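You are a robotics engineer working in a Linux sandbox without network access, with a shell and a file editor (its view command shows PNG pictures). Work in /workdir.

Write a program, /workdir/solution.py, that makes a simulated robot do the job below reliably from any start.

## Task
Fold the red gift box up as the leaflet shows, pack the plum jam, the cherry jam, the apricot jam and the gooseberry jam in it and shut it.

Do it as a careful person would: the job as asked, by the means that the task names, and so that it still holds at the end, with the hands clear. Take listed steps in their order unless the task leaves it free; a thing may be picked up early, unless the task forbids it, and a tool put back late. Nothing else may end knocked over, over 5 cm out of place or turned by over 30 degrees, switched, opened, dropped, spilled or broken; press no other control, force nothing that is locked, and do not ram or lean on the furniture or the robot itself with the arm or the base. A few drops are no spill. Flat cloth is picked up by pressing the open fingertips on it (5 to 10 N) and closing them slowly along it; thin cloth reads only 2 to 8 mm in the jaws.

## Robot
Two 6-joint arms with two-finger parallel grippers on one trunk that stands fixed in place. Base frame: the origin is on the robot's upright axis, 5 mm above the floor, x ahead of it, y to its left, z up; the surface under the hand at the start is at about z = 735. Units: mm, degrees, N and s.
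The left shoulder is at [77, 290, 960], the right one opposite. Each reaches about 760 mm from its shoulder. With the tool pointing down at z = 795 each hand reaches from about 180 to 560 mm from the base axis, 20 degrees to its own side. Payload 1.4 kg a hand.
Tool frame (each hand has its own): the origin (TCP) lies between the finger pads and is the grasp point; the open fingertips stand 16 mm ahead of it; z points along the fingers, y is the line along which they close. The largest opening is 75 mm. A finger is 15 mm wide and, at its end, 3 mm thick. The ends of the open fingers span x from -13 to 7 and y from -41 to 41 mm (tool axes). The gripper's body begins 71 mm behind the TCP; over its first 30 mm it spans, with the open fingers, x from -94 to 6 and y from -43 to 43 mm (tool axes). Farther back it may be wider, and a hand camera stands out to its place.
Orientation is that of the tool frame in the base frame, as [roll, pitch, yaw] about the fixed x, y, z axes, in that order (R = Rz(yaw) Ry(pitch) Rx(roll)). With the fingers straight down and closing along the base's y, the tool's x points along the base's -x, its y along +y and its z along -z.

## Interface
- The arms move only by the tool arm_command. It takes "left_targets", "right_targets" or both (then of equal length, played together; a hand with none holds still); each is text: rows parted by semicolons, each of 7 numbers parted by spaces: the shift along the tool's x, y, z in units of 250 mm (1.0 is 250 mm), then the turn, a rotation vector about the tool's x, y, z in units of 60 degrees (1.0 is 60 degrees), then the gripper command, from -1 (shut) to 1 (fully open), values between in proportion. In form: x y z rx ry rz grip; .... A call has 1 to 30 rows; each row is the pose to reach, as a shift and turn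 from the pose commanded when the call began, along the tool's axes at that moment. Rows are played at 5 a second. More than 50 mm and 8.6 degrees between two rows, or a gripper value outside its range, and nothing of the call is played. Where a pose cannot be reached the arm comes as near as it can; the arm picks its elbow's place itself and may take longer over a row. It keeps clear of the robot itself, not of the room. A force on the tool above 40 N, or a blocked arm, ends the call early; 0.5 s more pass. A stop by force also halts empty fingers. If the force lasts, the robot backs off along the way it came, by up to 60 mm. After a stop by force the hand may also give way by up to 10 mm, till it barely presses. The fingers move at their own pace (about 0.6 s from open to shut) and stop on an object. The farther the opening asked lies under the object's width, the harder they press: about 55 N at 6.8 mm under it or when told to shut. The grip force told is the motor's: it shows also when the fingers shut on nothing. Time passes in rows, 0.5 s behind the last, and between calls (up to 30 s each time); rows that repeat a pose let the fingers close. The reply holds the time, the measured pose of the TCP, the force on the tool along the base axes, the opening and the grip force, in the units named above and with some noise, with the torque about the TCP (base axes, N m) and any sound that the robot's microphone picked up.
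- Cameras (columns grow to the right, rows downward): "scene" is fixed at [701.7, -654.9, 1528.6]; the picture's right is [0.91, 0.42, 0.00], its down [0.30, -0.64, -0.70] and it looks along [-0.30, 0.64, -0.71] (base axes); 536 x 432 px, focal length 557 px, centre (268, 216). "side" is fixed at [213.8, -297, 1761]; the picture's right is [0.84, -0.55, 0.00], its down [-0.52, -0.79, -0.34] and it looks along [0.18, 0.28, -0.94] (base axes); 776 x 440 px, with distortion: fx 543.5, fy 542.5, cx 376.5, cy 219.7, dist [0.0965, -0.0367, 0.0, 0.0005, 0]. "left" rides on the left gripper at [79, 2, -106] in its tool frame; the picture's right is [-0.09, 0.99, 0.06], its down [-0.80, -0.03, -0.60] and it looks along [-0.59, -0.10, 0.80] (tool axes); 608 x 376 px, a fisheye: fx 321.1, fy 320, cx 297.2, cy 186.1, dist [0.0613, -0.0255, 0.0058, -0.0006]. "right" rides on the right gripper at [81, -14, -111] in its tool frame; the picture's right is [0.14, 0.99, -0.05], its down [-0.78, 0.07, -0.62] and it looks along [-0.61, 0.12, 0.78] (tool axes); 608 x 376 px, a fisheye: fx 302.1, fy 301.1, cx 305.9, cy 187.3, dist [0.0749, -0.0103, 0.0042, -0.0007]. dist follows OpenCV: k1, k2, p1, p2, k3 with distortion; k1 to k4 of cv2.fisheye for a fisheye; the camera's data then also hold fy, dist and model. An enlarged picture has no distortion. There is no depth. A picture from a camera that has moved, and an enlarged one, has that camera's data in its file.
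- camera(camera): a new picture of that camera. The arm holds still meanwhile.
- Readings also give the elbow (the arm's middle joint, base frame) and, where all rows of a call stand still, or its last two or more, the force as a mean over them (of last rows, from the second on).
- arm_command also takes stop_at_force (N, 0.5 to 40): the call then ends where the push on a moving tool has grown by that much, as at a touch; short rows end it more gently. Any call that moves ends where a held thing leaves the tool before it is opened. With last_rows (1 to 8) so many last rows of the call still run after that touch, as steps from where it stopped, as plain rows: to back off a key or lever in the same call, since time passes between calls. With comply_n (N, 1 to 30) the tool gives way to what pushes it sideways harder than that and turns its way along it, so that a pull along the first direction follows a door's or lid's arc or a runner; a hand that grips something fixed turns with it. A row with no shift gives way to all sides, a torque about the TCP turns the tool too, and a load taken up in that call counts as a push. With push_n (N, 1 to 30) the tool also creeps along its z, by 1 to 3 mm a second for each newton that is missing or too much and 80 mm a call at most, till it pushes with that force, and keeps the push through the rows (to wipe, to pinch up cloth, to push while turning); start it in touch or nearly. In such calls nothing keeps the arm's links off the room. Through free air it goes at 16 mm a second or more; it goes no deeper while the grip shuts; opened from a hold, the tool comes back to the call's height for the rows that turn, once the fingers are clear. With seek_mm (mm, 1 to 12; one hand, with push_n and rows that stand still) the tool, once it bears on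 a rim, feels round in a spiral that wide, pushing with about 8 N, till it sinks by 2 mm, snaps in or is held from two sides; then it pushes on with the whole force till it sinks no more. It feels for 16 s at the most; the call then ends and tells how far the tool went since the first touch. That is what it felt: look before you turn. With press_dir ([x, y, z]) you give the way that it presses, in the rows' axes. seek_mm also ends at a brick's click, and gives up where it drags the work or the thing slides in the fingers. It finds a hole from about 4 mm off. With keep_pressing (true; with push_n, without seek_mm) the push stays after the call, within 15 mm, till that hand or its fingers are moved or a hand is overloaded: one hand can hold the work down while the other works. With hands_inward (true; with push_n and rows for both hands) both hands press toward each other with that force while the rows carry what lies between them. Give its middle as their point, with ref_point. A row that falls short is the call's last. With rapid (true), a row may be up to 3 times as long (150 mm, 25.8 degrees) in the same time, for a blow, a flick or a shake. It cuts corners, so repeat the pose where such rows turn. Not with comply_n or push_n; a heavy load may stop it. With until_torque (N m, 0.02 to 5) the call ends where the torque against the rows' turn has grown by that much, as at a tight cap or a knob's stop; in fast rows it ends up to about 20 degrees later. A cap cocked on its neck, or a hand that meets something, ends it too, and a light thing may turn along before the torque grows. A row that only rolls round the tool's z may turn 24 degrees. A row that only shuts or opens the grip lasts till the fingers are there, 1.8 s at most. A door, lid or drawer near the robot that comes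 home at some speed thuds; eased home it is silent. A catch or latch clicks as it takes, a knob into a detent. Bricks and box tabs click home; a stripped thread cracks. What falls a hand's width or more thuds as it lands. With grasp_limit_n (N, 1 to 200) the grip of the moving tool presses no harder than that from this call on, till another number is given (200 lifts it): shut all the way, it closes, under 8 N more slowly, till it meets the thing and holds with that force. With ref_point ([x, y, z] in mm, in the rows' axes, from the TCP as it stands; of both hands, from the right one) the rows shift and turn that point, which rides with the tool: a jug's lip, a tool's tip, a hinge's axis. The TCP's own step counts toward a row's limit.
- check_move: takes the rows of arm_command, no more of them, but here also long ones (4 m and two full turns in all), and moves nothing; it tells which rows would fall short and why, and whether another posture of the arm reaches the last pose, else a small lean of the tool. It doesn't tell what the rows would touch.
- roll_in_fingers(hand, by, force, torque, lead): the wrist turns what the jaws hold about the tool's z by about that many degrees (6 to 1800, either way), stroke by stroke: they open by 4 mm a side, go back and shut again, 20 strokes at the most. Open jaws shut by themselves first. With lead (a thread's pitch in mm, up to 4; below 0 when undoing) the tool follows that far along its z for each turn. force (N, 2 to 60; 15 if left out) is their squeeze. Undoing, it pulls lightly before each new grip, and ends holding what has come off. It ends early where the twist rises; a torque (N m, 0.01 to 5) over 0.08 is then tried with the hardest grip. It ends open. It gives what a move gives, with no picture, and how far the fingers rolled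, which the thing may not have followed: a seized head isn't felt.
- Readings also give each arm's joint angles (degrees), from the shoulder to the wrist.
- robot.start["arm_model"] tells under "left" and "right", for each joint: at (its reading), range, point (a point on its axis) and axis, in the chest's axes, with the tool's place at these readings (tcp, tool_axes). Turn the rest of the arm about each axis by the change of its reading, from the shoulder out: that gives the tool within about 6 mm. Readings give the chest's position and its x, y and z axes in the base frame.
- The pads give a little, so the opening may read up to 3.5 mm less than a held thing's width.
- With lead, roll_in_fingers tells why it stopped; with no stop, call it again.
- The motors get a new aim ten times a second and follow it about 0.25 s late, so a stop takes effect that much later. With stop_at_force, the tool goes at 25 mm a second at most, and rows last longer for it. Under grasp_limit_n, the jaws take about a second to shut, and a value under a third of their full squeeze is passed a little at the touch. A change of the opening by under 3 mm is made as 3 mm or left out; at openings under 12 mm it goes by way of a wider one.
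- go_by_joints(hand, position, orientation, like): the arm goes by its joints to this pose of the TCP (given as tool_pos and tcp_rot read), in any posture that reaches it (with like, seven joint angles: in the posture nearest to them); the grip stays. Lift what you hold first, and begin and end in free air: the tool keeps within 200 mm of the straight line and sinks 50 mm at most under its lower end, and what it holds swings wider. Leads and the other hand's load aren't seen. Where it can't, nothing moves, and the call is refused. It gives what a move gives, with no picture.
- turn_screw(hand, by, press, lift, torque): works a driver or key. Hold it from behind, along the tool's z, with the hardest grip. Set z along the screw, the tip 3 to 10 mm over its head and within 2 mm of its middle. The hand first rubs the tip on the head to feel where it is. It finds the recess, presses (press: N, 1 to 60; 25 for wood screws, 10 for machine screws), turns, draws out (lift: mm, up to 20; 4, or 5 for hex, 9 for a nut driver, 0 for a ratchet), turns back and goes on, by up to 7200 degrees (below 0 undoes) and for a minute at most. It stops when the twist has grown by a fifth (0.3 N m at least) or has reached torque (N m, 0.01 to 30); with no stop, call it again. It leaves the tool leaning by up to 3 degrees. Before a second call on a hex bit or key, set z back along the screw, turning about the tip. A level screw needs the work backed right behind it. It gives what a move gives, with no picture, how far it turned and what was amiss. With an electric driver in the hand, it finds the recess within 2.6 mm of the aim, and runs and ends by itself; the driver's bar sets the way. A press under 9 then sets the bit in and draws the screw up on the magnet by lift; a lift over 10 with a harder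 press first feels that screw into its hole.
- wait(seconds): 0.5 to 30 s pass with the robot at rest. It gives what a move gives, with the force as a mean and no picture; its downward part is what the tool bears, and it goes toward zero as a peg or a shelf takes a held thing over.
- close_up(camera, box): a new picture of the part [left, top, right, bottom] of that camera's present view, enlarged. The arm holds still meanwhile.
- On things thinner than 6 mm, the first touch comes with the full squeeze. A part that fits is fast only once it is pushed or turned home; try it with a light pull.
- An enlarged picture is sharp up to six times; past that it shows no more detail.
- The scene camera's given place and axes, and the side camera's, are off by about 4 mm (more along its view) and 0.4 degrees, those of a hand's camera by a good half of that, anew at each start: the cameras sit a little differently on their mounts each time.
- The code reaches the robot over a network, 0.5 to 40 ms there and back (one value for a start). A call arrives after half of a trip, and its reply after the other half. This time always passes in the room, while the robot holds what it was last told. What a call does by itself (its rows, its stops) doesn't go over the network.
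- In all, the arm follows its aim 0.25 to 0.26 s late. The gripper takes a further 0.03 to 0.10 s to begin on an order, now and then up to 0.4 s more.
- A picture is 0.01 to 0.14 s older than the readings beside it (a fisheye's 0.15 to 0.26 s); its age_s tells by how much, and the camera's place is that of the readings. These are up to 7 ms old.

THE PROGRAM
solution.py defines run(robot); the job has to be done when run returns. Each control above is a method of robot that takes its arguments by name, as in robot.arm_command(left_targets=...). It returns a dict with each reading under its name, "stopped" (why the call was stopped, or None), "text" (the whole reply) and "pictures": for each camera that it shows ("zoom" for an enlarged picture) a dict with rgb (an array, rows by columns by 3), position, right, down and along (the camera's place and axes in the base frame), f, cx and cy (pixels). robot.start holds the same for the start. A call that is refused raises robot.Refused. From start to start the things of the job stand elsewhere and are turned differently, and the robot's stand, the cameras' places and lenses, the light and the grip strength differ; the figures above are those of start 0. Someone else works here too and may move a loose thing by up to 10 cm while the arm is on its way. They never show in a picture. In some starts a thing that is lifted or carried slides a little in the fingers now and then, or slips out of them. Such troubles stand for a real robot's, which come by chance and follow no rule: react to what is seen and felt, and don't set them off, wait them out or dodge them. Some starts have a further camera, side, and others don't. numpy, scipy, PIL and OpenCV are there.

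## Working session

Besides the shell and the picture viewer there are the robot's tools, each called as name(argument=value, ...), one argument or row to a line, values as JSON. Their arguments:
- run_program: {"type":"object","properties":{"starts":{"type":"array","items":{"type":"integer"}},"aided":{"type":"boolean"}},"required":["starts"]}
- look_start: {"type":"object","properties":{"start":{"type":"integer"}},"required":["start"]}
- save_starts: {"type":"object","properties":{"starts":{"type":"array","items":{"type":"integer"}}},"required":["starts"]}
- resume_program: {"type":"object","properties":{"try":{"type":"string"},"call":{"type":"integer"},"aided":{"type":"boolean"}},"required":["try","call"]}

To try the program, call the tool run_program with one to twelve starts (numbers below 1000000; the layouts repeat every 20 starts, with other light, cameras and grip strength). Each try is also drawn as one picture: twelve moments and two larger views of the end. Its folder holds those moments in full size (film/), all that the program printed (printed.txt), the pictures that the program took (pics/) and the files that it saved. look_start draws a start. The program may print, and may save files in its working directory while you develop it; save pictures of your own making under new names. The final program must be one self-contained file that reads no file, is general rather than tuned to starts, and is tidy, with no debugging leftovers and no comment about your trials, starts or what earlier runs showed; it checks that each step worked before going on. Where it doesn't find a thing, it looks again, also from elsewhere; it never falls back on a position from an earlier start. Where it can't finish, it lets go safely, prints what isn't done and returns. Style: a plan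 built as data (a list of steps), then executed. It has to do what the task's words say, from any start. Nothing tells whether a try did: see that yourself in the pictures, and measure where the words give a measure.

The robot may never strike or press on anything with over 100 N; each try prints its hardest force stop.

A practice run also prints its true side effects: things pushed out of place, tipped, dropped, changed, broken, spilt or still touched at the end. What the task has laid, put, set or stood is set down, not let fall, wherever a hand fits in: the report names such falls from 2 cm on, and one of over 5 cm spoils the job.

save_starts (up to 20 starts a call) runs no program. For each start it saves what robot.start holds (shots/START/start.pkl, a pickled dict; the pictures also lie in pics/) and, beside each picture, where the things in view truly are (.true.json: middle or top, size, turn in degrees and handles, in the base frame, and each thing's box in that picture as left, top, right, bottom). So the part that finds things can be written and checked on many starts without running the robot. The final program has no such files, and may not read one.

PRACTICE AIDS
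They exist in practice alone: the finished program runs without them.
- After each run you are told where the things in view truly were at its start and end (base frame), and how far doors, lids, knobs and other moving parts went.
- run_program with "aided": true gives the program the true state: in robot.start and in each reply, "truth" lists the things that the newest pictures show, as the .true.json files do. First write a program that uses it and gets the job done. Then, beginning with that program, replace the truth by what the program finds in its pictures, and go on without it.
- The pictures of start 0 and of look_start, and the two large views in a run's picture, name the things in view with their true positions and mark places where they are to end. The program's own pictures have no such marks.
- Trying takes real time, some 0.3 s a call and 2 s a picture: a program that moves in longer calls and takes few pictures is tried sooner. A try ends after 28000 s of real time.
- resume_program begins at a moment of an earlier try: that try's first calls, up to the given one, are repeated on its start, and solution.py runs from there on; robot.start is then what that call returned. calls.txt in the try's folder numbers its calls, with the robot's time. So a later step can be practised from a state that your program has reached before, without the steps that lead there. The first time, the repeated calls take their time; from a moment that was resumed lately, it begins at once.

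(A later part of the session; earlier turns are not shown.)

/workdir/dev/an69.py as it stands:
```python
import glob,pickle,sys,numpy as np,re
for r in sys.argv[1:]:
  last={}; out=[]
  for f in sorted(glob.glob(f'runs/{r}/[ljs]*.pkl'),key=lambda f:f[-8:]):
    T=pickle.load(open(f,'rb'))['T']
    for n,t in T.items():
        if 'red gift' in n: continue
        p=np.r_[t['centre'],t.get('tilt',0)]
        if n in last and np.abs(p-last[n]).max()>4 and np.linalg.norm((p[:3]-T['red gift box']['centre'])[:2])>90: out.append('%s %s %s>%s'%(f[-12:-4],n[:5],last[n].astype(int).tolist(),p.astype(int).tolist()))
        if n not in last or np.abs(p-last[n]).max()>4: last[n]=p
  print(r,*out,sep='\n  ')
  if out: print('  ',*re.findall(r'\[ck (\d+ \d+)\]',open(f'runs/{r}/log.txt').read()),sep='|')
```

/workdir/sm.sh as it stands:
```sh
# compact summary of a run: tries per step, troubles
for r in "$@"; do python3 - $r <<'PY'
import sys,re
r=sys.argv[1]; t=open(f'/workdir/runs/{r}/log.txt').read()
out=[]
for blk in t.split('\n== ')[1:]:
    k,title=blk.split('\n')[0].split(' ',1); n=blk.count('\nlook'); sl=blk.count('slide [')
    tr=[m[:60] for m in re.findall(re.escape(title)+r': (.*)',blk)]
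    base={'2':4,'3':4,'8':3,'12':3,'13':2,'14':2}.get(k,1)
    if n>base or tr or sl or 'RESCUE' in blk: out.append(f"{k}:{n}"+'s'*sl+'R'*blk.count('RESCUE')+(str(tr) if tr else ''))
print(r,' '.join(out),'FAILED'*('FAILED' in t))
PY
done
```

run_program(
  starts=[1034,1037,1002,1004,1011,1008,1016,1018],
  aided=true,
)

```text
start 1034: the program ran to its end; ended at 2548 s after 1359 calls; force stops 0; side effects: jam board was pushed out of place; picture: runs/090_start1034/film.png
truly, at the start (base frame, mm): red gift box middle [258.0, 101.0, 735.0], turned 176.0 degrees; plum jam middle [521.0, 6.0, 763.0], turned 99.0 degrees; red gift box inside top [257.0, 100.0, 737.0], turned 176.0 degrees; cherry jam middle [492.0, 224.0, 763.0], turned 63.0 degrees; apricot jam middle [514.0, 139.0, 763.0], turned -86.0 degrees; gooseberry jam middle [504.0, 81.0, 763.0], turned -111.0 degrees; red gift box back wall middle [250.0, -1.0, 735.0], turned to -0.0 degrees (shut 90.0, open 0.0); red gift box lid middle [243.0, -98.0, 735.0], turned to 0.0 degrees (shut 90.0, open 0.0); red gift box left back ear middle [367.0, -9.0, 735.0], turned to 0.0 degrees (shut 90.0, open 0.0); red gift box left lid wing middle [349.0, -108.0, 735.0], turned to 0.0 degrees (shut 90.0, open 0.0); red gift box right back ear middle [134.0, 8.0, 735.0], turned to 0.0 degrees (shut 90.0, open 0.0); red gift box right lid wing middle [137.0, -93.0, 735.0], turned to 0.0 degrees (shut 90.0, open 0.0); red gift box left side middle [374.0, 93.0, 735.0], turned to 0.0 degrees (shut 90.0, open 0.0); red gift box lid flap middle [237.0, -190.0, 735.0], turned to 0.0 degrees (shut 90.0, open 0.0); red gift box right side middle [141.0, 110.0, 735.0], turned to 0.0 degrees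 (shut 90.0, open 0.0); red gift box wall top middle [267.0, 232.0, 735.0], turned to -0.0 degrees (shut 90.0, open 0.0)
truly, at the end (base frame, mm): red gift box middle [368.0, -20.0, 735.0], turned 175.0 degrees; plum jam middle [318.0, -53.0, 757.0], turned 44.0 degrees; red gift box inside top [368.0, -22.0, 737.0], turned 175.0 degrees; cherry jam middle [379.0, -76.0, 757.0], turned 7.0 degrees; apricot jam middle [325.0, 2.0, 757.0], turned -129.0 degrees; gooseberry jam middle [421.0, 6.0, 757.0], turned 175.0 degrees; red gift box back wall middle [362.0, -98.0, 761.0], turned to 87.7 degrees (shut 90.0, open 0.0); red gift box right back ear middle [299.0, -88.0, 761.0], turned to 89.5 degrees (shut 90.0, open 0.0); red gift box left back ear middle [425.0, -98.0, 761.0], turned to 89.8 degrees (shut 90.0, open 0.0); red gift box right front ear middle [312.0, 58.0, 761.0], turned to 89.6 degrees (shut 90.0, open 0.0); red gift box wall top middle [374.0, 53.0, 786.0], turned to 91.2 degrees (shut 90.0, open 0.0); red gift box front wall middle [375.0, 56.0, 761.0], turned to 89.4 degrees (shut 90.0, open 0.0); red gift box inner wall middle [374.0, 49.0, 761.0], turned to 88.0 degrees (shut 90.0, open 0.0); red gift box lid flap middle [374.0, 45.0, 760.0], turned to 85.5 degrees (shut 90.0, open 0.0)
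truly, parts that move: red gift box back wall turns from 90 (shut) to 0 (open) degrees: -0 at the start, -1.1 to 90.8 on the way, 87.7 at the end; red gift box lid turns from 90 (shut) to 0 (open) degrees: 0 at the start, -0.1 to 94.3 on the way, 94.3 at the end; red gift box left back ear turns from 90 (shut) to 0 (open) degrees: 0 at the start, -20 to 172 on the way, 89.8 at the end; red gift box left lid wing turns from 90 (shut) to 0 (open) degrees: 0 at the start, 0 to 172 on the way, 98.7 at the end; red gift box right back ear turns from 90 (shut) to 0 (open) degrees: 0 at the start, -11.5 to 172 on the way, 89.5 at the end; red gift box right lid wing turns from 90 (shut) to 0 (open) degrees: 0 at the start, 0 to 172 on the way, 99.3 at the end; red gift box left side turns from 90 (shut) to 0 (open) degrees: 0 at the start, 0 to 143.3 on the way, 90.4 at the end; red gift box lid flap turns from 90 (shut) to 0 (open) degrees: 0 at the start, 0 to 113.9 on the way, 85.5 at the end
True 02:29:14 2141s []

start 1037: the program ran to its end; ended at 2362 s after 1327 calls; force stops 0; side effects: none; picture: runs/090_start1037/film.png
truly, at the start (base frame, mm): red gift box middle [267.0, -5.0, 747.0], turned 175.0 degrees; plum jam middle [469.0, -108.0, 775.0], turned -30.0 degrees; red gift box inside top [267.0, -7.0, 749.0], turned 175.0 degrees; cherry jam middle [484.0, -193.0, 775.0], turned 9.0 degrees; apricot jam middle [485.0, -245.0, 775.0], turned 151.0 degrees; gooseberry jam middle [509.0, -343.0, 775.0], turned -170.0 degrees; red gift box lid flap middle [243.0, -296.0, 747.0], turned to 0.0 degrees (shut 90.0, open 0.0); red gift box left lid wing middle [356.0, -216.0, 747.0], turned to 0.0 degrees (shut 90.0, open 0.0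); red gift box lid middle [250.0, -204.0, 747.0], turned to 0.0 degrees (shut 90.0, open 0.0); jam board middle [493.0, -210.0, 750.0], turned 102.0 degrees; red gift box left back ear middle [375.0, -116.0, 747.0], turned to 0.0 degrees (shut 90.0, open 0.0); red gift box inner wall middle [280.0, 154.0, 747.0], turned to -0.0 degrees (shut 90.0, open 0.0); red gift box right lid wing middle [144.0, -198.0, 747.0], turned to 0.0 degrees (shut 90.0, open 0.0); red gift box back wall middle [258.0, -107.0, 747.0], turned to -0.0 degrees (shut 90.0, open 0.0); red gift box wall top middle [278.0, 125.0, 747.0], turned to -0.0 degrees (shut 90.0, open 0.0); red gift box front wall middle [275.0, 97.0, 747.0], turned to -0.0 degrees (shut 90.0, open 0.0)
truly, at the end (base frame, mm): red gift box middle [341.0, 24.0, 747.0], turned 174.0 degrees; plum jam middle [295.0, -11.0, 770.0], turned -37.0 degrees; red gift box inside top [341.0, 22.0, 749.0], turned 174.0 degrees; cherry jam middle [364.0, -8.0, 770.0], turned -99.0 degrees; apricot jam middle [301.0, 40.0, 770.0], turned -164.0 degrees; gooseberry jam middle [370.0, 41.0, 770.0], turned -106.0 degrees; jam board middle [503.0, -204.0, 750.0], turned 98.0 degrees; red gift box wall top middle [348.0, 97.0, 798.0], turned to 88.9 degrees (shut 90.0, open 0.0); red gift box right front ear middle [286.0, 103.0, 773.0], turned to 89.6 degrees (shut 90.0, open 0.0); red gift box front wall middle [349.0, 100.0, 773.0], turned to 89.4 degrees (shut 90.0, open 0.0); red gift box inner wall middle [348.0, 93.0, 773.0], turned to 90.3 degrees (shut 90.0, open 0.0); red gift box lid flap middle [347.0, 89.0, 776.0], turned to 87.0 degrees (shut 90.0, open 0.0); red gift box left front ear middle [410.0, 90.0, 773.0],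 turned to 89.6 degrees (shut 90.0, open 0.0); red gift box back wall middle [333.0, -54.0, 773.0], turned to 87.6 degrees (shut 90.0, open 0.0); red gift box right back ear middle [270.0, -43.0, 773.0], turned to 89.4 degrees (shut 90.0, open 0.0); red gift box left back ear middle [396.0, -56.0, 773.0], turned to 89.4 degrees (shut 90.0, open 0.0)
truly, parts that move: red gift box lid flap turns from 90 (shut) to 0 (open) degrees: 0 at the start, 0 to 114.1 on the way, 87 at the end; red gift box left lid wing turns from 90 (shut) to 0 (open) degrees: 0 at the start, 0 to 172 on the way, 99.3 at the end; red gift box lid turns from 90 (shut) to 0 (open) degrees: 0 at the start, -1.4 to 92.7 on the way, 92.7 at the end; red gift box left back ear turns from 90 (shut) to 0 (open) degrees: 0 at the start, -12.1 to 172 on the way, 89.4 at the end; red gift box inner wall turns from 90 (shut) to 0 (open) degrees: -0 at the start, -0 to 121.3 on the way, 90.3 at the end; red gift box right lid wing turns from 90 (shut) to 0 (open) degrees: 0 at the start, 0 to 172 on the way, 98.1 at the end; red gift box back wall turns from 90 (shut) to 0 (open) degrees: -0 at the start, -0.3 to 90.8 on the way, 87.6 at the end; red gift box wall top turns from 90 (shut) to 0 (open) degrees: -0 at the start, -0.1 to 90.5 on the way, 88.9 at the end
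True 02:25:34 1955s []

start 1002: the program ran to its end; ended at 2549 s after 1381 calls; force stops 0; side effects: none; picture: runs/090_start1002/film.png
truly, at the start (base frame, mm): red gift box middle [430.0, -27.0, 746.0], turned 171.0 degrees; plum jam middle [665.0, 123.0, 774.0], turned -128.0 degrees; red gift box inside top [430.0, -28.0, 748.0], turned 171.0 degrees; cherry jam middle [643.0, 38.0, 774.0], turned 130.0 degrees; apricot jam middle [658.0, -33.0, 774.0], turned -27.0 degrees; gooseberry jam middle [662.0, -141.0, 774.0], turned 88.0 degrees; red gift box right front ear middle [331.0, 93.0, 746.0], turned to -0.0 degrees (shut 90.0, open 0.0); red gift box inner wall middle [455.0, 131.0, 746.0], turned to -0.0 degrees (shut 90.0, open 0.0); red gift box wall top middle [451.0, 103.0, 746.0], turned to -0.0 degrees (shut 90.0, open 0.0); red gift box right side middle [314.0, -9.0, 746.0], turned to 0.0 degrees (shut 90.0, open 0.0); red gift box front wall middle [446.0, 74.0, 746.0], turned to -0.0 degrees (shut 90.0, open 0.0); red gift box lid flap middle [385.0, -315.0, 746.0], turned to 0.0 degrees (shut 90.0, open 0.0); red gift box right lid wing middle [293.0, -210.0, 746.0], turned to 0.0 degrees (shut 90.0, open 0.0); red gift box right back ear middle [299.0, -109.0, 746.0], turned to 0.0 degrees (shut 90.0, open 0.0); red gift box left front ear middle [562.0, 56.0, 746.0], turned to -0.0 degrees (shut 90.0, open 0.0); red gift box lid middle [399.0, -224.0, 746.0], turned to 0.0 degrees (shut 90.0, open 0.0)
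truly, at the end (base frame, mm): red gift box middle [364.0, 14.0, 746.0], turned 176.0 degrees; plum jam middle [328.0, -8.0, 769.0], turned 113.0 degrees; red gift box inside top [364.0, 12.0, 748.0], turned 176.0 degrees; cherry jam middle [387.0, -11.0, 769.0], turned 5.0 degrees; apricot jam middle [327.0, 39.0, 769.0], turned 91.0 degrees; gooseberry jam middle [396.0, 32.0, 769.0], turned 179.0 degrees; red gift box wall top middle [370.0, 87.0, 797.0], turned to 87.6 degrees (shut 90.0, open 0.0); red gift box right front ear middle [307.0, 92.0, 772.0], turned to 89.6 degrees (shut 90.0, open 0.0); red gift box front wall middle [370.0, 90.0, 772.0], turned to 89.4 degrees (shut 90.0, open 0.0); red gift box inner wall middle [369.0, 83.0, 772.0], turned to 91.5 degrees (shut 90.0, open 0.0); red gift box lid flap middle [369.0, 79.0, 776.0], turned to 87.2 degrees (shut 90.0, open 0.0); red gift box left front ear middle [432.0, 82.0, 772.0], turned to 89.6 degrees (shut 90.0, open 0.0); red gift box back wall middle [358.0, -64.0, 772.0], turned to 87.6 degrees (shut 90.0, open 0.0); red gift box right back ear middle [295.0, -55.0, 772.0], turned to 89.4 degrees (shut 90.0, open 0.0); red gift box left back ear middle [421.0, -65.0, 772.0], turned to 89.4 degrees (shut 90.0, open 0.0)
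truly, parts that move: red gift box right front ear turns from 90 (shut) to 0 (open) degrees: -0 at the start, -18.8 to 136.5 on the way, 89.6 at the end; red gift box inner wall turns from 90 (shut) to 0 (open) degrees: -0 at the start, -0 to 121.6 on the way, 91.5 at the end; red gift box wall top turns from 90 (shut) to 0 (open) degrees: -0 at the start, -0.2 to 90.4 on the way, 87.6 at the end; red gift box right side turns from 90 (shut) to 0 (open) degrees: 0 at the start, 0 to 142.8 on the way, 89.3 at the end; red gift box front wall turns from 90 (shut) to 0 (open) degrees: -0 at the start, -1.2 to 92.9 on the way, 89.4 at the end; red gift box lid flap turns from 90 (shut) to 0 (open) degrees: 0 at the start, 0 to 120.3 on the way, 87.2 at the end; red gift box right lid wing turns from 90 (shut) to 0 (open) degrees: 0 at the start, 0 to 172 on the way, 99.1 at the end; red gift box right back ear turns from 90 (shut) to 0 (open) degrees: 0 at the start, -18.7 to 172 on the way, 89.4 at the end
True 02:27:18 2009s []

start 1004: the program ran to its end; ended at 2313 s after 1243 calls; force stops 0; side effects: none; picture: runs/090_start1004/film.png
truly, at the start (base frame, mm): red gift box middle [304.0, 98.0, 734.0], turned 158.0 degrees; plum jam middle [554.0, -39.0, 761.0], turned 113.0 degrees; red gift box inside top [303.0, 96.0, 735.0], turned 158.0 degrees; cherry jam middle [523.0, -123.0, 761.0], turned 69.0 degrees; apricot jam middle [557.0, 64.0, 761.0], turned 156.0 degrees; gooseberry jam middle [544.0, 160.0, 761.0], turned -65.0 degrees; red gift box wall top middle [353.0, 219.0, 734.0], turned to -0.0 degrees (shut 90.0, open 0.0); red gift box front wall middle [342.0, 192.0, 734.0], turned to -0.0 degrees (shut 90.0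, open 0.0); red gift box inner wall middle [364.0, 245.0, 734.0], turned to -0.0 degrees (shut 90.0, open 0.0); red gift box right front ear middle [234.0, 237.0, 734.0], turned to -0.0 degrees (shut 90.0, open 0.0); red gift box left front ear middle [451.0, 148.0, 734.0], turned to -0.0 degrees (shut 90.0, open 0.0); red gift box right side middle [195.0, 142.0, 734.0], turned to 0.0 degrees (shut 90.0, open 0.0); red gift box left side middle [412.0, 53.0, 734.0], turned to -0.0 degrees (shut 90.0, open 0.0); red gift box lid middle [228.0, -87.0, 734.0], turned to -0.0 degrees (shut 90.0, open 0.0); red gift box left lid wing middle [326.0, -130.0, 734.0], turned to 0.0 degrees (shut 90.0, open 0.0); red gift box lid flap middle [193.0, -172.0, 734.0], turned to 0.0 degrees (shut 90.0, open 0.0)
truly, at the end (base frame, mm): red gift box middle [366.0, -17.0, 734.0], turned 175.0 degrees; plum jam middle [328.0, -48.0, 757.0], turned 99.0 degrees; red gift box inside top [366.0, -19.0, 735.0], turned 175.0 degrees; cherry jam middle [392.0, -48.0, 757.0], turned -139.0 degrees; apricot jam middle [329.0, 20.0, 757.0], turned 66.0 degrees; gooseberry jam middle [395.0, 13.0, 757.0], turned -134.0 degrees; red gift box back wall middle [358.0, -94.0, 760.0], turned to 87.5 degrees (shut 90.0, open 0.0); red gift box right back ear middle [296.0, -84.0, 760.0], turned to 89.4 degrees (shut 90.0, open 0.0); red gift box left back ear middle [422.0, -96.0, 760.0], turned to 89.5 degrees (shut 90.0, open 0.0); red gift box right front ear middle [310.0, 62.0, 760.0], turned to 89.6 degrees (shut 90.0, open 0.0); red gift box wall top middle [373.0, 56.0, 785.0], turned to 85.5 degrees (shut 90.0, open 0.0); red gift box front wall middle [373.0, 59.0, 760.0], turned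 to 89.4 degrees (shut 90.0, open 0.0); red gift box inner wall middle [372.0, 52.0, 760.0], turned to 93.7 degrees (shut 90.0, open 0.0); red gift box lid flap middle [372.0, 48.0, 765.0], turned to 87.6 degrees (shut 90.0, open 0.0)
truly, parts that move: red gift box wall top turns from 90 (shut) to 0 (open) degrees: -0 at the start, -0.2 to 87.6 on the way, 85.5 at the end; red gift box front wall turns from 90 (shut) to 0 (open) degrees: -0 at the start, -1.5 to 92.6 on the way, 89.4 at the end; red gift box inner wall turns from 90 (shut) to 0 (open) degrees: -0 at the start, -0 to 121.8 on the way, 93.7 at the end; red gift box right front ear turns from 90 (shut) to 0 (open) degrees: -0 at the start, -13.4 to 136.9 on the way, 89.6 at the end; red gift box left front ear turns from 90 (shut) to 0 (open) degrees: -0 at the start, -12.6 to 131.8 on the way, 89.6 at the end; red gift box right side turns from 90 (shut) to 0 (open) degrees: 0 at the start, 0 to 141 on the way, 89.7 at the end; red gift box left side turns from 90 (shut) to 0 (open) degrees: -0 at the start, -0 to 140.7 on the way, 89.2 at the end; red gift box lid turns from 90 (shut) to 0 (open) degrees: -0 at the start, -0.1 to 92 on the way, 92 at the end
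True 02:25:20 1922s []

start 1011: the program ran to its end; ended at 2703 s after 1443 calls; force stops 0; side effects: none; picture: runs/090_start1011/film.png
truly, at the start (base frame, mm): red gift box middle [284.0, -33.0, 735.0], turned -166.0 degrees; plum jam middle [500.0, -18.0, 762.0], turned 23.0 degrees; red gift box inside top [284.0, -34.0, 736.0], turned -166.0 degrees; cherry jam middle [505.0, -108.0, 762.0], turned -53.0 degrees; apricot jam middle [508.0, 47.0, 762.0], turned 50.0 degrees; gooseberry jam middle [491.0, 129.0, 762.0], turned -149.0 degrees; red gift box back wall middle [309.0, -132.0, 735.0], turned to -0.0 degrees (shut 90.0, open 0.0); red gift box left back ear middle [422.0, -102.0, 735.0], turned to 0.0 degrees (shut 90.0, open 0.0); red gift box lid middle [333.0, -226.0, 735.0], turned to 0.0 degrees (shut 90.0, open 0.0); red gift box left lid wing middle [437.0, -202.0, 735.0], turned to 0.0 degrees (shut 90.0, open 0.0); red gift box left front ear middle [372.0, 96.0, 735.0], turned to -0.0 degrees (shut 90.0, open 0.0); red gift box wall top middle [251.0, 94.0, 735.0], turned to -0.0 degrees (shut 90.0, open 0.0); red gift box front wall middle [259.0, 66.0, 735.0], turned to -0.0 degrees (shut 90.0, open 0.0); red gift box inner wall middle [244.0, 122.0, 735.0], turned to -0.0 degrees (shut 90.0, open 0.0); red gift box left side middle [397.0, -4.0, 735.0], turned to 0.0 degrees (shut 90.0, open 0.0); red gift box lid flap middle [356.0, -315.0, 735.0], turned to 0.0 degrees (shut 90.0, open 0.0)
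truly, at the end (base frame, mm): red gift box middle [360.0, 17.0, 735.0], turned -180.0 degrees; plum jam middle [321.0, -24.0, 757.0], turned 21.0 degrees; red gift box inside top [360.0, 15.0, 736.0], turned -180.0 degrees; cherry jam middle [393.0, -18.0, 757.0], turned 56.0 degrees; red gift box wall top middle [360.0, 90.0, 786.0], turned to 87.7 degrees (shut 90.0, open 0.0); red gift box front wall middle [360.0, 93.0, 760.0], turned to 89.5 degrees (shut 90.0, open 0.0); red gift box inner wall middle [360.0, 86.0, 761.0], turned to 91.5 degrees (shut 90.0, open 0.0); red gift box lid flap middle [360.0, 82.0, 764.0], turned to 87.1 degrees (shut 90.0, open 0.0); red gift box left front ear middle [423.0, 90.0, 761.0], turned to 89.6 degrees (shut 90.0, open 0.0); red gift box right back ear middle [297.0, -57.0, 760.0], turned to 89.4 degrees (shut 90.0, open 0.0); red gift box back wall middle [361.0, -61.0, 760.0], turned to 87.6 degrees (shut 90.0, open 0.0)
truly, parts that move: red gift box back wall turns from 90 (shut) to 0 (open) degrees: -0 at the start, -1.4 to 90.8 on the way, 87.6 at the end; red gift box left back ear turns from 90 (shut) to 0 (open) degrees: 0 at the start, -6.6 to 172 on the way, 89.4 at the end; red gift box lid turns from 90 (shut) to 0 (open) degrees: 0 at the start, -0.2 to 92.6 on the way, 92.6 at the end; red gift box left lid wing turns from 90 (shut) to 0 (open) degrees: 0 at the start, 0 to 172 on the way, 98.3 at the end; red gift box left front ear turns from 90 (shut) to 0 (open) degrees: -0 at the start, -6.6 to 160.9 on the way, 89.6 at the end; red gift box wall top turns from 90 (shut) to 0 (open) degrees: -0 at the start, -0.1 to 89.8 on the way, 87.7 at the end; red gift box front wall turns from 90 (shut)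 to 0 (open) degrees: -0 at the start, -0.1 to 122.1 on the way, 89.5 at the end; red gift box inner wall turns from 90 (shut) to 0 (open) degrees: -0 at the start, -0.1 to 123.2 on the way, 91.5 at the end
True 02:30:53 2255s []

start 1008: the program ran to its end; ended at 2820 s after 1553 calls; force stops 0; side effects: none; picture: runs/090_start1008/film.png
truly, at the start (base frame, mm): red gift box middle [399.0, -92.0, 742.0], turned 175.0 degrees; plum jam middle [629.0, -99.0, 768.0], turned -72.0 degrees; red gift box inside top [399.0, -93.0, 743.0], turned 175.0 degrees; cherry jam middle [613.0, -22.0, 768.0], turned 74.0 degrees; apricot jam middle [638.0, 81.0, 768.0], turned -4.0 degrees; gooseberry jam middle [634.0, -171.0, 768.0], turned -20.0 degrees; red gift box back wall middle [390.0, -194.0, 742.0], turned to -0.0 degrees (shut 90.0, open 0.0); red gift box right back ear middle [274.0, -183.0, 742.0], turned to 0.0 degrees (shut 90.0, open 0.0); red gift box right lid wing middle [275.0, -284.0, 742.0], turned to 0.0 degrees (shut 90.0, open 0.0); red gift box lid middle [382.0, -290.0, 742.0], turned to 0.0 degrees (shut 90.0, open 0.0); red gift box right side middle [282.0, -81.0, 742.0], turned to 0.0 degrees (shut 90.0, open 0.0); red gift box left back ear middle [507.0, -203.0, 742.0], turned to 0.0 degrees (shut 90.0, open 0.0); red gift box lid flap middle [374.0, -382.0, 742.0], turned to 0.0 degrees (shut 90.0, open 0.0); red gift box left lid wing middle [488.0, -303.0, 742.0], turned to 0.0 degrees (shut 90.0, open 0.0); red gift box left side middle [516.0, -102.0, 742.0], turned to 0.0 degrees (shut 90.0, open 0.0); red gift box front wall middle [408.0, 10.0, 742.0], turned to -0.0 degrees (shut 90.0, open 0.0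)
truly, at the end (base frame, mm): red gift box middle [363.0, 21.0, 742.0], turned 176.0 degrees; plum jam middle [315.0, -20.0, 763.0], turned -43.0 degrees; red gift box inside top [363.0, 20.0, 743.0], turned 176.0 degrees; cherry jam middle [408.0, -148.0, 760.0], turned 127.0 degrees; apricot jam middle [639.0, 81.0, 768.0], turned -4.0 degrees; gooseberry jam middle [634.0, -172.0, 768.0], turned -20.0 degrees; red gift box lid flap middle [350.0, -149.0, 920.0], turned to 55.2 degrees (shut 90.0, open 0.0); red gift box lid middle [352.0, -127.0, 838.0], turned to 23.9 degrees (shut 90.0, open 0.0); red gift box right lid wing middle [269.0, -105.0, 850.0], turned to 99.2 degrees (shut 90.0, open 0.0); red gift box left lid wing middle [436.0, -117.0, 850.0], turned to 99.3 degrees (shut 90.0, open 0.0); red gift box wall top middle [368.0, 95.0, 793.0], turned to 87.6 degrees (shut 90.0, open 0.0); red gift box right front ear middle [306.0, 99.0, 768.0], turned to 89.6 degrees (shut 90.0, open 0.0); red gift box front wall middle [368.0, 98.0, 768.0], turned to 89.4 degrees (shut 90.0, open 0.0); red gift box inner wall middle [368.0, 91.0, 768.0], turned to 91.6 degrees (shut 90.0, open 0.0); red gift box left front ear middle [431.0, 90.0, 768.0], turned to 89.6 degrees (shut 90.0, open 0.0); red gift box back wall middle [356.0, -75.0, 758.0], turned to 39.1 degrees (shut 90.0, open 0.0)
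truly, parts that move: red gift box back wall turns from 90 (shut) to 0 (open) degrees: -0 at the start, -1.3 to 45.9 on the way, 39.1 at the end; red gift box right back ear turns from 90 (shut) to 0 (open) degrees: 0 at the start, -10.2 to 172 on the way, 88.4 at the end; red gift box right lid wing turns from 90 (shut) to 0 (open) degrees: 0 at the start, 0 to 172 on the way, 99.2 at the end; red gift box lid turns from 90 (shut) to 0 (open) degrees: 0 at the start, -0.1 to 48.2 on the way, 23.9 at the end; red gift box right side turns from 90 (shut) to 0 (open) degrees: 0 at the start, 0 to 139.5 on the way, 89.6 at the end; red gift box left back ear turns from 90 (shut) to 0 (open) degrees: 0 at the start, -18.3 to 172 on the way, 99.4 at the end; red gift box lid flap turns from 90 (shut) to 0 (open) degrees: 0 at the start, 0 to 98.5 on the way, 55.2 at the end; red gift box left lid wing turns from 90 (shut) to 0 (open) degrees: 0 at the start, 0 to 172 on the way, 99.3 at the end
False 02:30:18 2222s ['FAILED 17 pack the cherry jam\n']

start 1016: the program ran to its end; ended at 2235 s after 1214 calls; force stops 0; side effects: none; picture: runs/090_start1016/film.png
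truly, at the start (base frame, mm): red gift box middle [386.0, -31.0, 736.0], turned 179.0 degrees; plum jam middle [597.0, -182.0, 763.0], turned 37.0 degrees; red gift box inside top [386.0, -33.0, 738.0], turned 179.0 degrees; cherry jam middle [645.0, -10.0, 763.0], turned -122.0 degrees; apricot jam middle [617.0, -100.0, 763.0], turned 0.0 degrees; gooseberry jam middle [566.0, -290.0, 763.0], turned -155.0 degrees; red gift box right back ear middle [267.0, -130.0, 736.0], turned to 0.0 degrees (shut 90.0, open 0.0); red gift box right lid wing middle [275.0, -231.0, 736.0], turned to 0.0 degrees (shut 90.0, open 0.0); red gift box back wall middle [384.0, -133.0, 736.0], turned to -0.0 degrees (shut 90.0, open 0.0); red gift box lid middle [381.0, -230.0, 736.0], turned to 0.0 degrees (shut 90.0, open 0.0); red gift box right side middle [269.0, -28.0, 736.0], turned to 0.0 degrees (shut 90.0, open 0.0); red gift box lid flap middle [379.0, -323.0, 736.0], turned to 0.0 degrees (shut 90.0, open 0.0); red gift box left lid wing middle [488.0, -236.0, 736.0], turned to 0.0 degrees (shut 90.0, open 0.0); red gift box left back ear middle [501.0, -136.0, 736.0], turned to 0.0 degrees (shut 90.0, open 0.0); red gift box right front ear middle [272.0, 74.0, 736.0], turned to -0.0 degrees (shut 90.0, open 0.0); red gift box left side middle [504.0, -34.0, 736.0], turned to 0.0 degrees (shut 90.0, open 0.0)
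truly, at the end (base frame, mm): red gift box middle [366.0, -20.0, 736.0], turned 174.0 degrees; plum jam middle [321.0, -54.0, 759.0], turned 54.0 degrees; red gift box inside top [366.0, -22.0, 738.0], turned 174.0 degrees; cherry jam middle [389.0, -52.0, 759.0], turned -94.0 degrees; apricot jam middle [329.0, -10.0, 759.0], turned 100.0 degrees; gooseberry jam middle [394.0, -4.0, 759.0], turned -85.0 degrees; red gift box back wall middle [358.0, -97.0, 762.0], turned to 88.5 degrees (shut 90.0, open 0.0); red gift box right back ear middle [296.0, -87.0, 762.0], turned to 89.5 degrees (shut 90.0, open 0.0); red gift box left back ear middle [421.0, -99.0, 762.0], turned to 90.5 degrees (shut 90.0, open 0.0); red gift box right front ear middle [311.0, 59.0, 762.0], turned to 89.6 degrees (shut 90.0, open 0.0); red gift box wall top middle [373.0, 53.0, 788.0], turned to 88.2 degrees (shut 90.0, open 0.0); red gift box front wall middle [373.0, 56.0, 762.0], turned to 89.4 degrees (shut 90.0, open 0.0); red gift box inner wall middle [372.0, 49.0, 763.0], turned to 91.0 degrees (shut 90.0, open 0.0); red gift box lid flap middle [372.0, 45.0, 761.0], turned to 86.3 degrees (shut 90.0, open 0.0)
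truly, parts that move: red gift box right back ear turns from 90 (shut) to 0 (open) degrees: 0 at the start, -10.4 to 172 on the way, 89.5 at the end; red gift box right lid wing turns from 90 (shut) to 0 (open) degrees: 0 at the start, 0 to 172 on the way, 98.7 at the end; red gift box back wall turns from 90 (shut) to 0 (open) degrees: -0 at the start, -1.4 to 90.8 on the way, 88.5 at the end; red gift box lid turns from 90 (shut) to 0 (open) degrees: 0 at the start, -0.1 to 93.6 on the way, 93.6 at the end; red gift box right side turns from 90 (shut) to 0 (open) degrees: 0 at the start, 0 to 139.7 on the way, 89.5 at the end; red gift box lid flap turns from 90 (shut) to 0 (open) degrees: 0 at the start, 0 to 109.9 on the way, 86.3 at the end; red gift box left lid wing turns from 90 (shut) to 0 (open) degrees: 0 at the start, 0 to 172 on the way, 98.6 at the end; red gift box left back ear turns from 90 (shut) to 0 (open) degrees: 0 at the start, -16.9 to 172 on the way, 90.5 at the end
True 02:23:41 1795s []

start 1018: the program ran to its end; ended at 2184 s after 1189 calls; force stops 0; side effects: none; picture: runs/090_start1018/film.png
truly, at the start (base frame, mm): red gift box middle [394.0, 39.0, 735.0], turned 173.0 degrees; plum jam middle [569.0, -99.0, 762.0], turned 50.0 degrees; red gift box inside top [393.0, 37.0, 737.0], turned 173.0 degrees; cherry jam middle [554.0, -194.0, 762.0], turned 14.0 degrees; apricot jam middle [562.0, -36.0, 762.0], turned 120.0 degrees; gooseberry jam middle [588.0, 46.0, 762.0], turned 38.0 degrees; red gift box lid middle [370.0, -159.0, 735.0], turned to 0.0 degrees (shut 90.0, open 0.0); red gift box wall top middle [409.0, 169.0, 735.0], turned to -0.0 degrees (shut 90.0, open 0.0); red gift box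 front wall middle [406.0, 141.0, 735.0], turned to -0.0 degrees (shut 90.0, open 0.0); red gift box inner wall middle [412.0, 197.0, 735.0], turned to -0.0 degrees (shut 90.0, open 0.0); red gift box right front ear middle [289.0, 155.0, 735.0], turned to -0.0 degrees (shut 90.0, open 0.0); red gift box back wall middle [382.0, -63.0, 735.0], turned to -0.0 degrees (shut 90.0, open 0.0); red gift box right lid wing middle [264.0, -150.0, 735.0], turned to 0.0 degrees (shut 90.0, open 0.0); red gift box lid flap middle [359.0, -251.0, 735.0], turned to 0.0 degrees (shut 90.0, open 0.0); red gift box left lid wing middle [475.0, -175.0, 735.0], turned to 0.0 degrees (shut 90.0, open 0.0); red gift box right side middle [277.0, 53.0, 735.0], turned to 0.0 degrees (shut 90.0, open 0.0)
truly, at the end (base frame, mm): red gift box middle [360.0, -7.0, 735.0], turned 173.0 degrees; plum jam middle [388.0, -44.0, 757.0], turned 120.0 degrees; red gift box inside top [360.0, -8.0, 737.0], turned 173.0 degrees; apricot jam middle [322.0, 9.0, 757.0], turned -158.0 degrees; gooseberry jam middle [392.0, 21.0, 757.0], turned -21.0 degrees; red gift box back wall middle [350.0, -84.0, 761.0], turned to 87.7 degrees (shut 90.0, open 0.0); red gift box right front ear middle [307.0, 74.0, 761.0], turned to 89.6 degrees (shut 90.0, open 0.0); red gift box wall top middle [369.0, 66.0, 786.0], turned to 85.2 degrees (shut 90.0, open 0.0); red gift box right back ear middle [288.0, -72.0, 761.0], turned to 89.7 degrees (shut 90.0, open 0.0); red gift box left back ear middle [413.0, -87.0, 761.0], turned to 89.8 degrees (shut 90.0, open 0.0); red gift box front wall middle [370.0, 69.0, 761.0], turned to 89.5 degrees (shut 90.0, open 0.0); red gift box inner wall middle [369.0, 62.0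, 762.0], turned to 93.9 degrees (shut 90.0, open 0.0); red gift box lid flap middle [368.0, 58.0, 760.0], turned to 85.5 degrees (shut 90.0, open 0.0); red gift box left front ear middle [431.0, 58.0, 761.0], turned to 89.6 degrees (shut 90.0, open 0.0)
truly, parts that move: red gift box lid turns from 90 (shut) to 0 (open) degrees: 0 at the start, -0.2 to 94.2 on the way, 94.2 at the end; red gift box wall top turns from 90 (shut) to 0 (open) degrees: -0 at the start, -0.1 to 87 on the way, 85.2 at the end; red gift box front wall turns from 90 (shut) to 0 (open) degrees: -0 at the start, -1.1 to 91.2 on the way, 89.5 at the end; red gift box inner wall turns from 90 (shut) to 0 (open) degrees: -0 at the start, -0 to 125 on the way, 93.9 at the end; red gift box right front ear turns from 90 (shut) to 0 (open) degrees: -0 at the start, -13.7 to 129.2 on the way, 89.6 at the end; red gift box back wall turns from 90 (shut) to 0 (open) degrees: -0 at the start, -0.4 to 90.8 on the way, 87.7 at the end; red gift box right lid wing turns from 90 (shut) to 0 (open) degrees: 0 at the start, 0 to 172 on the way, 98.9 at the end; red gift box lid flap turns from 90 (shut) to 0 (open) degrees: 0 at the start, 0 to 117.6 on the way, 85.5 at the end
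True 02:23:58 1828s []
```

```bash
cd /workdir && sh sm.sh $(cd runs; ls -d 090_*); grep -h "^bias" runs/090_*/log.txt
```

```text
090_start1002 2:6s 9:2['the creases are still too stiff'] 14:3s 16:2 17:2 18:2 19:2 
090_start1004 2:6ss 3:5s 9:2['the creases are still too stiff'] 14:4ss 15:2s 
090_start1008 2:5s 3:5s 9:2['the creases are still too stiff'] 14:3s 17:9["the cherry jam isn't where it was", 'not all of the jams are in sight', "the cherry jam isn't in sight", 'not all of the jams are in sight', "the cherry jam isn't in sight", 'not all of the jams are in sight', "the cherry jam isn't in sight", 'not all of the jams are in sight', "the cherry jam isn't in sight", 'not all of the jams are in sight', "the cherry jam isn't in sight", 'not all of the jams are in sight', "the cherry jam isn't in sight", 'not all of the jams are in sight', "the cherry jam isn't in sight", 'not all of the jams are in sight'] FAILED
090_start1011 2:8sss['the right arm stopped: stopped in row 1 (right hand): the ar'] 3:6ss 9:7sR['the creases are still too stiff', 'the creases are still too stiff', 'the creases are still too stiff', 'the creases are still too stiff', 'the creases are still too stiff'] 14:3s 
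090_start1016 3:6ss 9:2['the creases are still too stiff'] 17:2 
090_start1018 2:5s['the right arm stopped: stopped in row 1 (right hand): the ar'] 9:3['the creases are still too stiff'] 
090_start1034 2:6ss 3:6ss 8:4s 9:3['the tabs stand on the floor short of their slots'] 14:3s 20:3s 
090_start1037 2:4s 3:5s 7:3ss 9:3 10:2s 14:4s 16:2s 
bias [ 1.4  2.8 -0.7  0. ]
bias [-0.2  2.2  0.2 -0.3]
bias [-0.6 -0.2 -0.1 -0.1]
bias [0.8 0.9 1.  0.5]
bias [ 0.8  2.5  1.6 -0.6]
bias [-0.8  1.8 -1.2  0.4]
bias [-1.   2.3  1.9 -0.1]
bias [ 1.5  0.6 -1.2  0.3]
```

```bash
cd /workdir; python3 dev/an69.py 090_start1034 090_start1008 | cut -c1-400; blk(){ awk "/^== $2 /,/^cpu/" runs/$1/log.txt | cut -c1-${3:-700}; }; blk 090_start1034 20 500; blk 090_start1008 17 200 | head -12
```

```text
090_start1034
  look0223 goose [504, 81, 763, 0]>[510, 82, 763, 0]
  |53 0|86 1|252 2|431 3|463 4|495 5|524 6|553 7|674 8|791 9|816 10|841 11|904 12|965 13|1048 14|1077 15|1134 16|1177 17|1222 18|1256 19|1359 20
090_start1008
  look1042 cherr [613, -22, 768, 0]>[500, -128, 760, 0]
  spot1069 cherr [500, -128, 760, 0]>[408, -148, 760, 0]
  |59 0|92 1|238 2|388 3|417 4|446 5|479 6|508 7|573 8|649 9|674 10|699 11|762 12|823 13|906 14|931 15|1009 16|1553 17
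== 20 shut the lid
spot left [ 6.4  9.9 -0.8] pack the apricot jam: the apricot jam isn't between the fingers

look box=424,65,43 front=89 top=91 inner=89 back=36 lid=20 flap=54 LBE=98 RW=99 s 0.80 p3.0/-0.3 
jars 3 g[5, 1, -3] a[0, -1, -1] c[5, -2, -4] p[2, -2, -2]
slide [361. -15.  -6.]: |: box=410,42,28 front=90 inner=90 back=35 l(-7,73,28 g9)|: box=391,13,12 l(-6,72,29 g9)|: box=370,-15,-4 back=36 l(-6,72,28 g9)|
look front=89 top=90 s 0.92 p2.4/-0.5 
: top=91 inner=88 back=35 lid=24 r(-7,-194,30 g74)|: front=90 back=63 lid=26 r(-8,-127,30 g74)|: back=88 lid=28 r(-8,-75,32 g75)|: box=370,-14,-4 back=91 lid=39 r(-4,-73,40 g75)|: lid=53 LBE=99 r(-5,-74,42 g75)|: lid=56 r(-4,-19,87 g75)|: front=89 lid=57 l(-4,78,119 g58)|: lid=61 flap=67 l(-5,76,101 g51)|: box=370,-15,-4 back=84 lid=67 flap=86 LBE=94 RBE=93 l(-6,61,95 g42)|: flap=112 LBE=91 RBE=90 l(-5,47,93 g30)|: back=88 lid=79 flap=114 l(-5,57,54 g31)|: box=368,-20,-5 back=86 lid=80 flap=93 L
look  s 0.88 p2.6/0.3 lid+3 flap-18 LBE+8 LW-20 RBE+8 RW-17 
cpu 7 [ck 1359 20]
== 17 pack the cherry jam
spot right [ 6.   0.8 -2.5] down:  r(148,-124,4 g42)|
look  s 0.89 p2.2/-0.2 RBE+9 
jars 8 a[2, 3, -1] c[1, 2, 0] g[5, 1, -3] p[-2, 0, 3]
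pack the cherry jam: the cherry jam isn't where it was

look  s 0.90 p2.1/-0.2 RBE+9 
jars 8 a[2, 3, -1] g[5, 0, -4] p[-2, 1, 3]
jars 9 a[1, 3, -1] g[4, 1, -3] p[-1, 2, 1]
pack the cherry jam: not all of the jams are in sight
pack the cherry jam: the cherry jam isn't in sight
```

```bash
cd /workdir && blk(){ awk "/^== $2 /,/^cpu/" runs/$1/log.txt | cut -c1-${3:-700}; }; blk 090_start1011 8 200 | grep "^look"; blk 090_start1011 9 620
```

```text
look box=353,-60,8 top=3 inner=8 LS=82 LFE=80 s 0.90 p0.2/-0.1 
look front=52 top=20 inner=27 LS=82 LFE=81 RFE=82 s 0.89 p0.2/-0.2 
== 9 roll the front wall over till it locks
:  l(-47,123,77 g50)|: front=81 top=22 inner=29 LS=80 LFE=87 RS=80 RFE=88 l(-43,62,83 g50)|: front=91 top=36 inner=51 LFE=96 RFE=96 l(-42,77,29 g47)|: front=90 top=28 inner=84 LS=82 LFE=91 RS=82 RFE=91 l(-42,77,30 g37)|: box=353,-61,8 front=91 top=24 inner=105 LS=83 LFE=92 RS=83 RFE=92 l(-42,77,34 g25)|: front=89 top=32 inner=111 LS=84 LFE=90 RS=84 RFE=90 l(-42,77,37 g20)|roll the front wall over till it locks: the creases are still too stiff

look front=52 top=21 inner=68 LS=82 LFE=82 RFE=83 s 0.86 p0.6/-0.1 inner-14 
:  l(-47,105,78 g50)|: front=71 top=22 inner=69 LS=80 LFE=85 RS=83 RFE=86 l(-41,53,86 g50)|: front=92 top=38 inner=48 LFE=99 RS=82 RFE=104 l(-41,69,56 g46)|: box=353,-61,9 top=39 LS=81 LFE=100 l(-40,69,55 g38)|: top=40 l(-41,68,55 g23)|: top=39 inner=51 RFE=103 l(-41,68,56 g10)|roll the front wall over till it locks: the creases are still too stiff

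look front=53 top=22 inner=65 LFE=81 RFE=82 s 0.91 p0.9/-1.0 inner-12 
:  l(-47,106,77 g50)|: front=65 inner=67 LS=80 LFE=84 RS=81 RFE=84 l(-42,58,76 g50)|: front=101 top=19 inner=61 LS=73 LFE=144 RS=74 RFE=147 l(-41,68,48 g46)|: front=111 top=18 inner=58 LS=60 LFE=154 RS=60 RFE=154 l(-41,59,45 g38)|: front=120 LS=49 LFE=159 RS=48 RFE=159 l(-41,52,42 g23)|: front=122 top=26 inner=69 LS=46 LFE=161 RS=45 RFE=160 l(-40,50,43 g10)|roll the front wall over till it locks: the creases are still too stiff

look front=70 top=20 inner=63 LS=66 LFE=95 RS=66 RFE=95 s 0.85 p3.2/-0.8 inner-25 LS+3 LFE-12 RFE-10 RESCUE 
slide [353. -15.  -6.]: |:  r(138,-219,2 g0)|: box=352,-63,6 r(134,-223,2 g0)|: box=351,-64,2 r(134,-223,1 g0)|: box=350,-65,-2 r(134,-224,1 g0)|: box=349,-65,-6 RS=67 RBE=83 r(135,-224,1 g0)|
look box=344,-63,-8 RBE=82 s 0.95 p1.0/-0.5 
:  l(-55,77,80 g50)|: front=77 inner=65 LS=67 LFE=98 RFE=98 l(-53,46,71 g50)|: front=96 top=18 inner=64 LS=74 LFE=128 RS=74 RFE=127 l(-52,75,30 g47)|: front=98 top=24 inner=58 LS=76 LFE=132 RS=76 RFE=132 l(-53,72,37 g38)|: top=20 inner=63 RFE=134 l(-52,69,49 g24)|: top=26 inner=56 LFE=136 RFE=138 l(-51,65,55 g10)|roll the front wall over till it locks: the creases are still too stiff

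look front=70 top=22 inner=60 LFE=95 RFE=95 s 0.96 p1.9/-0.4 inner-11 
:  l(-54,80,86 g50)|: front=78 inner=64 l(-52,46,72 g50)|: front=94 top=20 inner=68 LS=79 LFE=110 RS=79 RFE=110 l(-53,76,28 g47)|: box=344,-64,-8 front=93 top=21 inner=69 LS=80 LFE=104 RS=80 RFE=104 l(-53,77,39 g39)|: front=92 top=13 inner=82 LFE=103 RFE=103 l(-52,75,48 g26)|: top=25 inner=70 LS=81 LFE=105 RS=81 RFE=105 l(-52,71,55 g12)|roll the front wall over till it locks: the creases are still too stiff

look front=70 top=22 inner=67 LS=82 LFE=95 RS=82 RFE=95 s 0.90 p1.6/-0.3 inner-16 
:  l(-54,78,85 g50)|: front=78 l(-52,46,74 g50)|: front=86 top=24 inner=79 LFE=99 RFE=99 l(-53,79,24 g47)|: front=91 top=21 inner=88 LS=85 LFE=101 RS=85 RFE=101 l(-52,77,30 g38)|: front=90 top=35 inner=112 LS=86 LFE=90 RS=86 RFE=90 l(-52,77,29 g22)|: box=344,-65,-8 top=47 inner=123 LS=87 RS=87 l(-53,76,28 g12)|: top=58 inner=121 LS=88 RS=88 l(-55,75,32 g8)|:  l(62,75,71 g8)|:  l(62,75,69 g8)|: box=344,-64,-8 l(62,74,67 g8)|: top=59 inner=120 l(61,75,65 g8)|:  l(60,75,63 g8)|:  l(58,77,57 g8)|14: top=69 inner=107 l(59,77,57 g14)|9: top=70 l(59,77,57 g10)|13: top=69 inner=108 l(59,77,56 g13)|6: top=70 inner=110 l(5
16: top=88 inner=92 LS=89 RS=89 l(60,77,56 g16)|
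look box=344,-65,-8 inner=91 s 0.94 p0.9/-0.2 
cpu 20 [ck 899 9]
```

```bash
cd /workdir && blk(){ awk "/^== $2 /,/^cpu/" runs/$1/log.txt | cut -c1-${3:-700}; }; blk 090_start1034 18 200; blk 090_start1034 19 200; grep -H "^jars.*[L!]" runs/090_*/log.txt runs/088_*/log.txt | cut -c1-140; sed -n 1256,1275p runs/090_start1034/calls.txt | tr '\n' ';'; ls runs/090_start1034/pics | awk -F_ '$1>=1244 && $1<=1290' | grep png | tr '\n' ' '
```

```text
== 18 pack the apricot jam
spot left [ 2.2 -3.9 -4.2] down:  l(-43,33,7 g39)|
look box=365,20,-6 s 0.93 p2.0/0.0 
jars 4 a[1, 1, 0] c[0, -1, -1] p[1, -2, -3] g[4, -2, -3]
cpu 4 [ck 1222 18]
== 19 pack the gooseberry jam
spot left [ 2.9 -1.5 -3. ] down:  l(21,25,5 g40)|
look  s 0.93 p2.0/0.0 
jars 2 g[-4, 4, 2] a[0, 3, -1]L! p[-1, 1, 0] c[-1, 1, -1]
cpu 3 [ck 1256 19]
runs/090_start1034/log.txt:jars 2 g[-4, 4, 2] a[0, 3, -1]L! p[-1, 1, 0] c[-1, 1, -1]
1256 2366.4 s arm_command;1257 2371.5 s arm_command;1258 2372.6 s wait;1259 2372.6 s camera;1260 2374.3 s arm_command;1261 2375.4 s arm_command;1262 2376.6 s arm_command;1263 2377.7 s arm_command;1264 2379.5 s arm_command;1265 2380.6 s arm_command;1266 2381.7 s arm_command;1267 2382.8 s arm_command;1268 2384.0 s arm_command;1269 2385.5 s arm_command;1270 2387.0 s arm_command;1271 2388.9 s arm_command;1272 2392.5 s arm_command;1273 2392.5 s close_up;1274 2396.5 s arm_command;1275 2398.0 s wait;1244_right.png 1248_left.png 1268_zoom.png 1271_left.png 1274_left.png 1278_right.png 1280_zoom.png 1283_left.png 1286_left.png 1290_right.png 
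```

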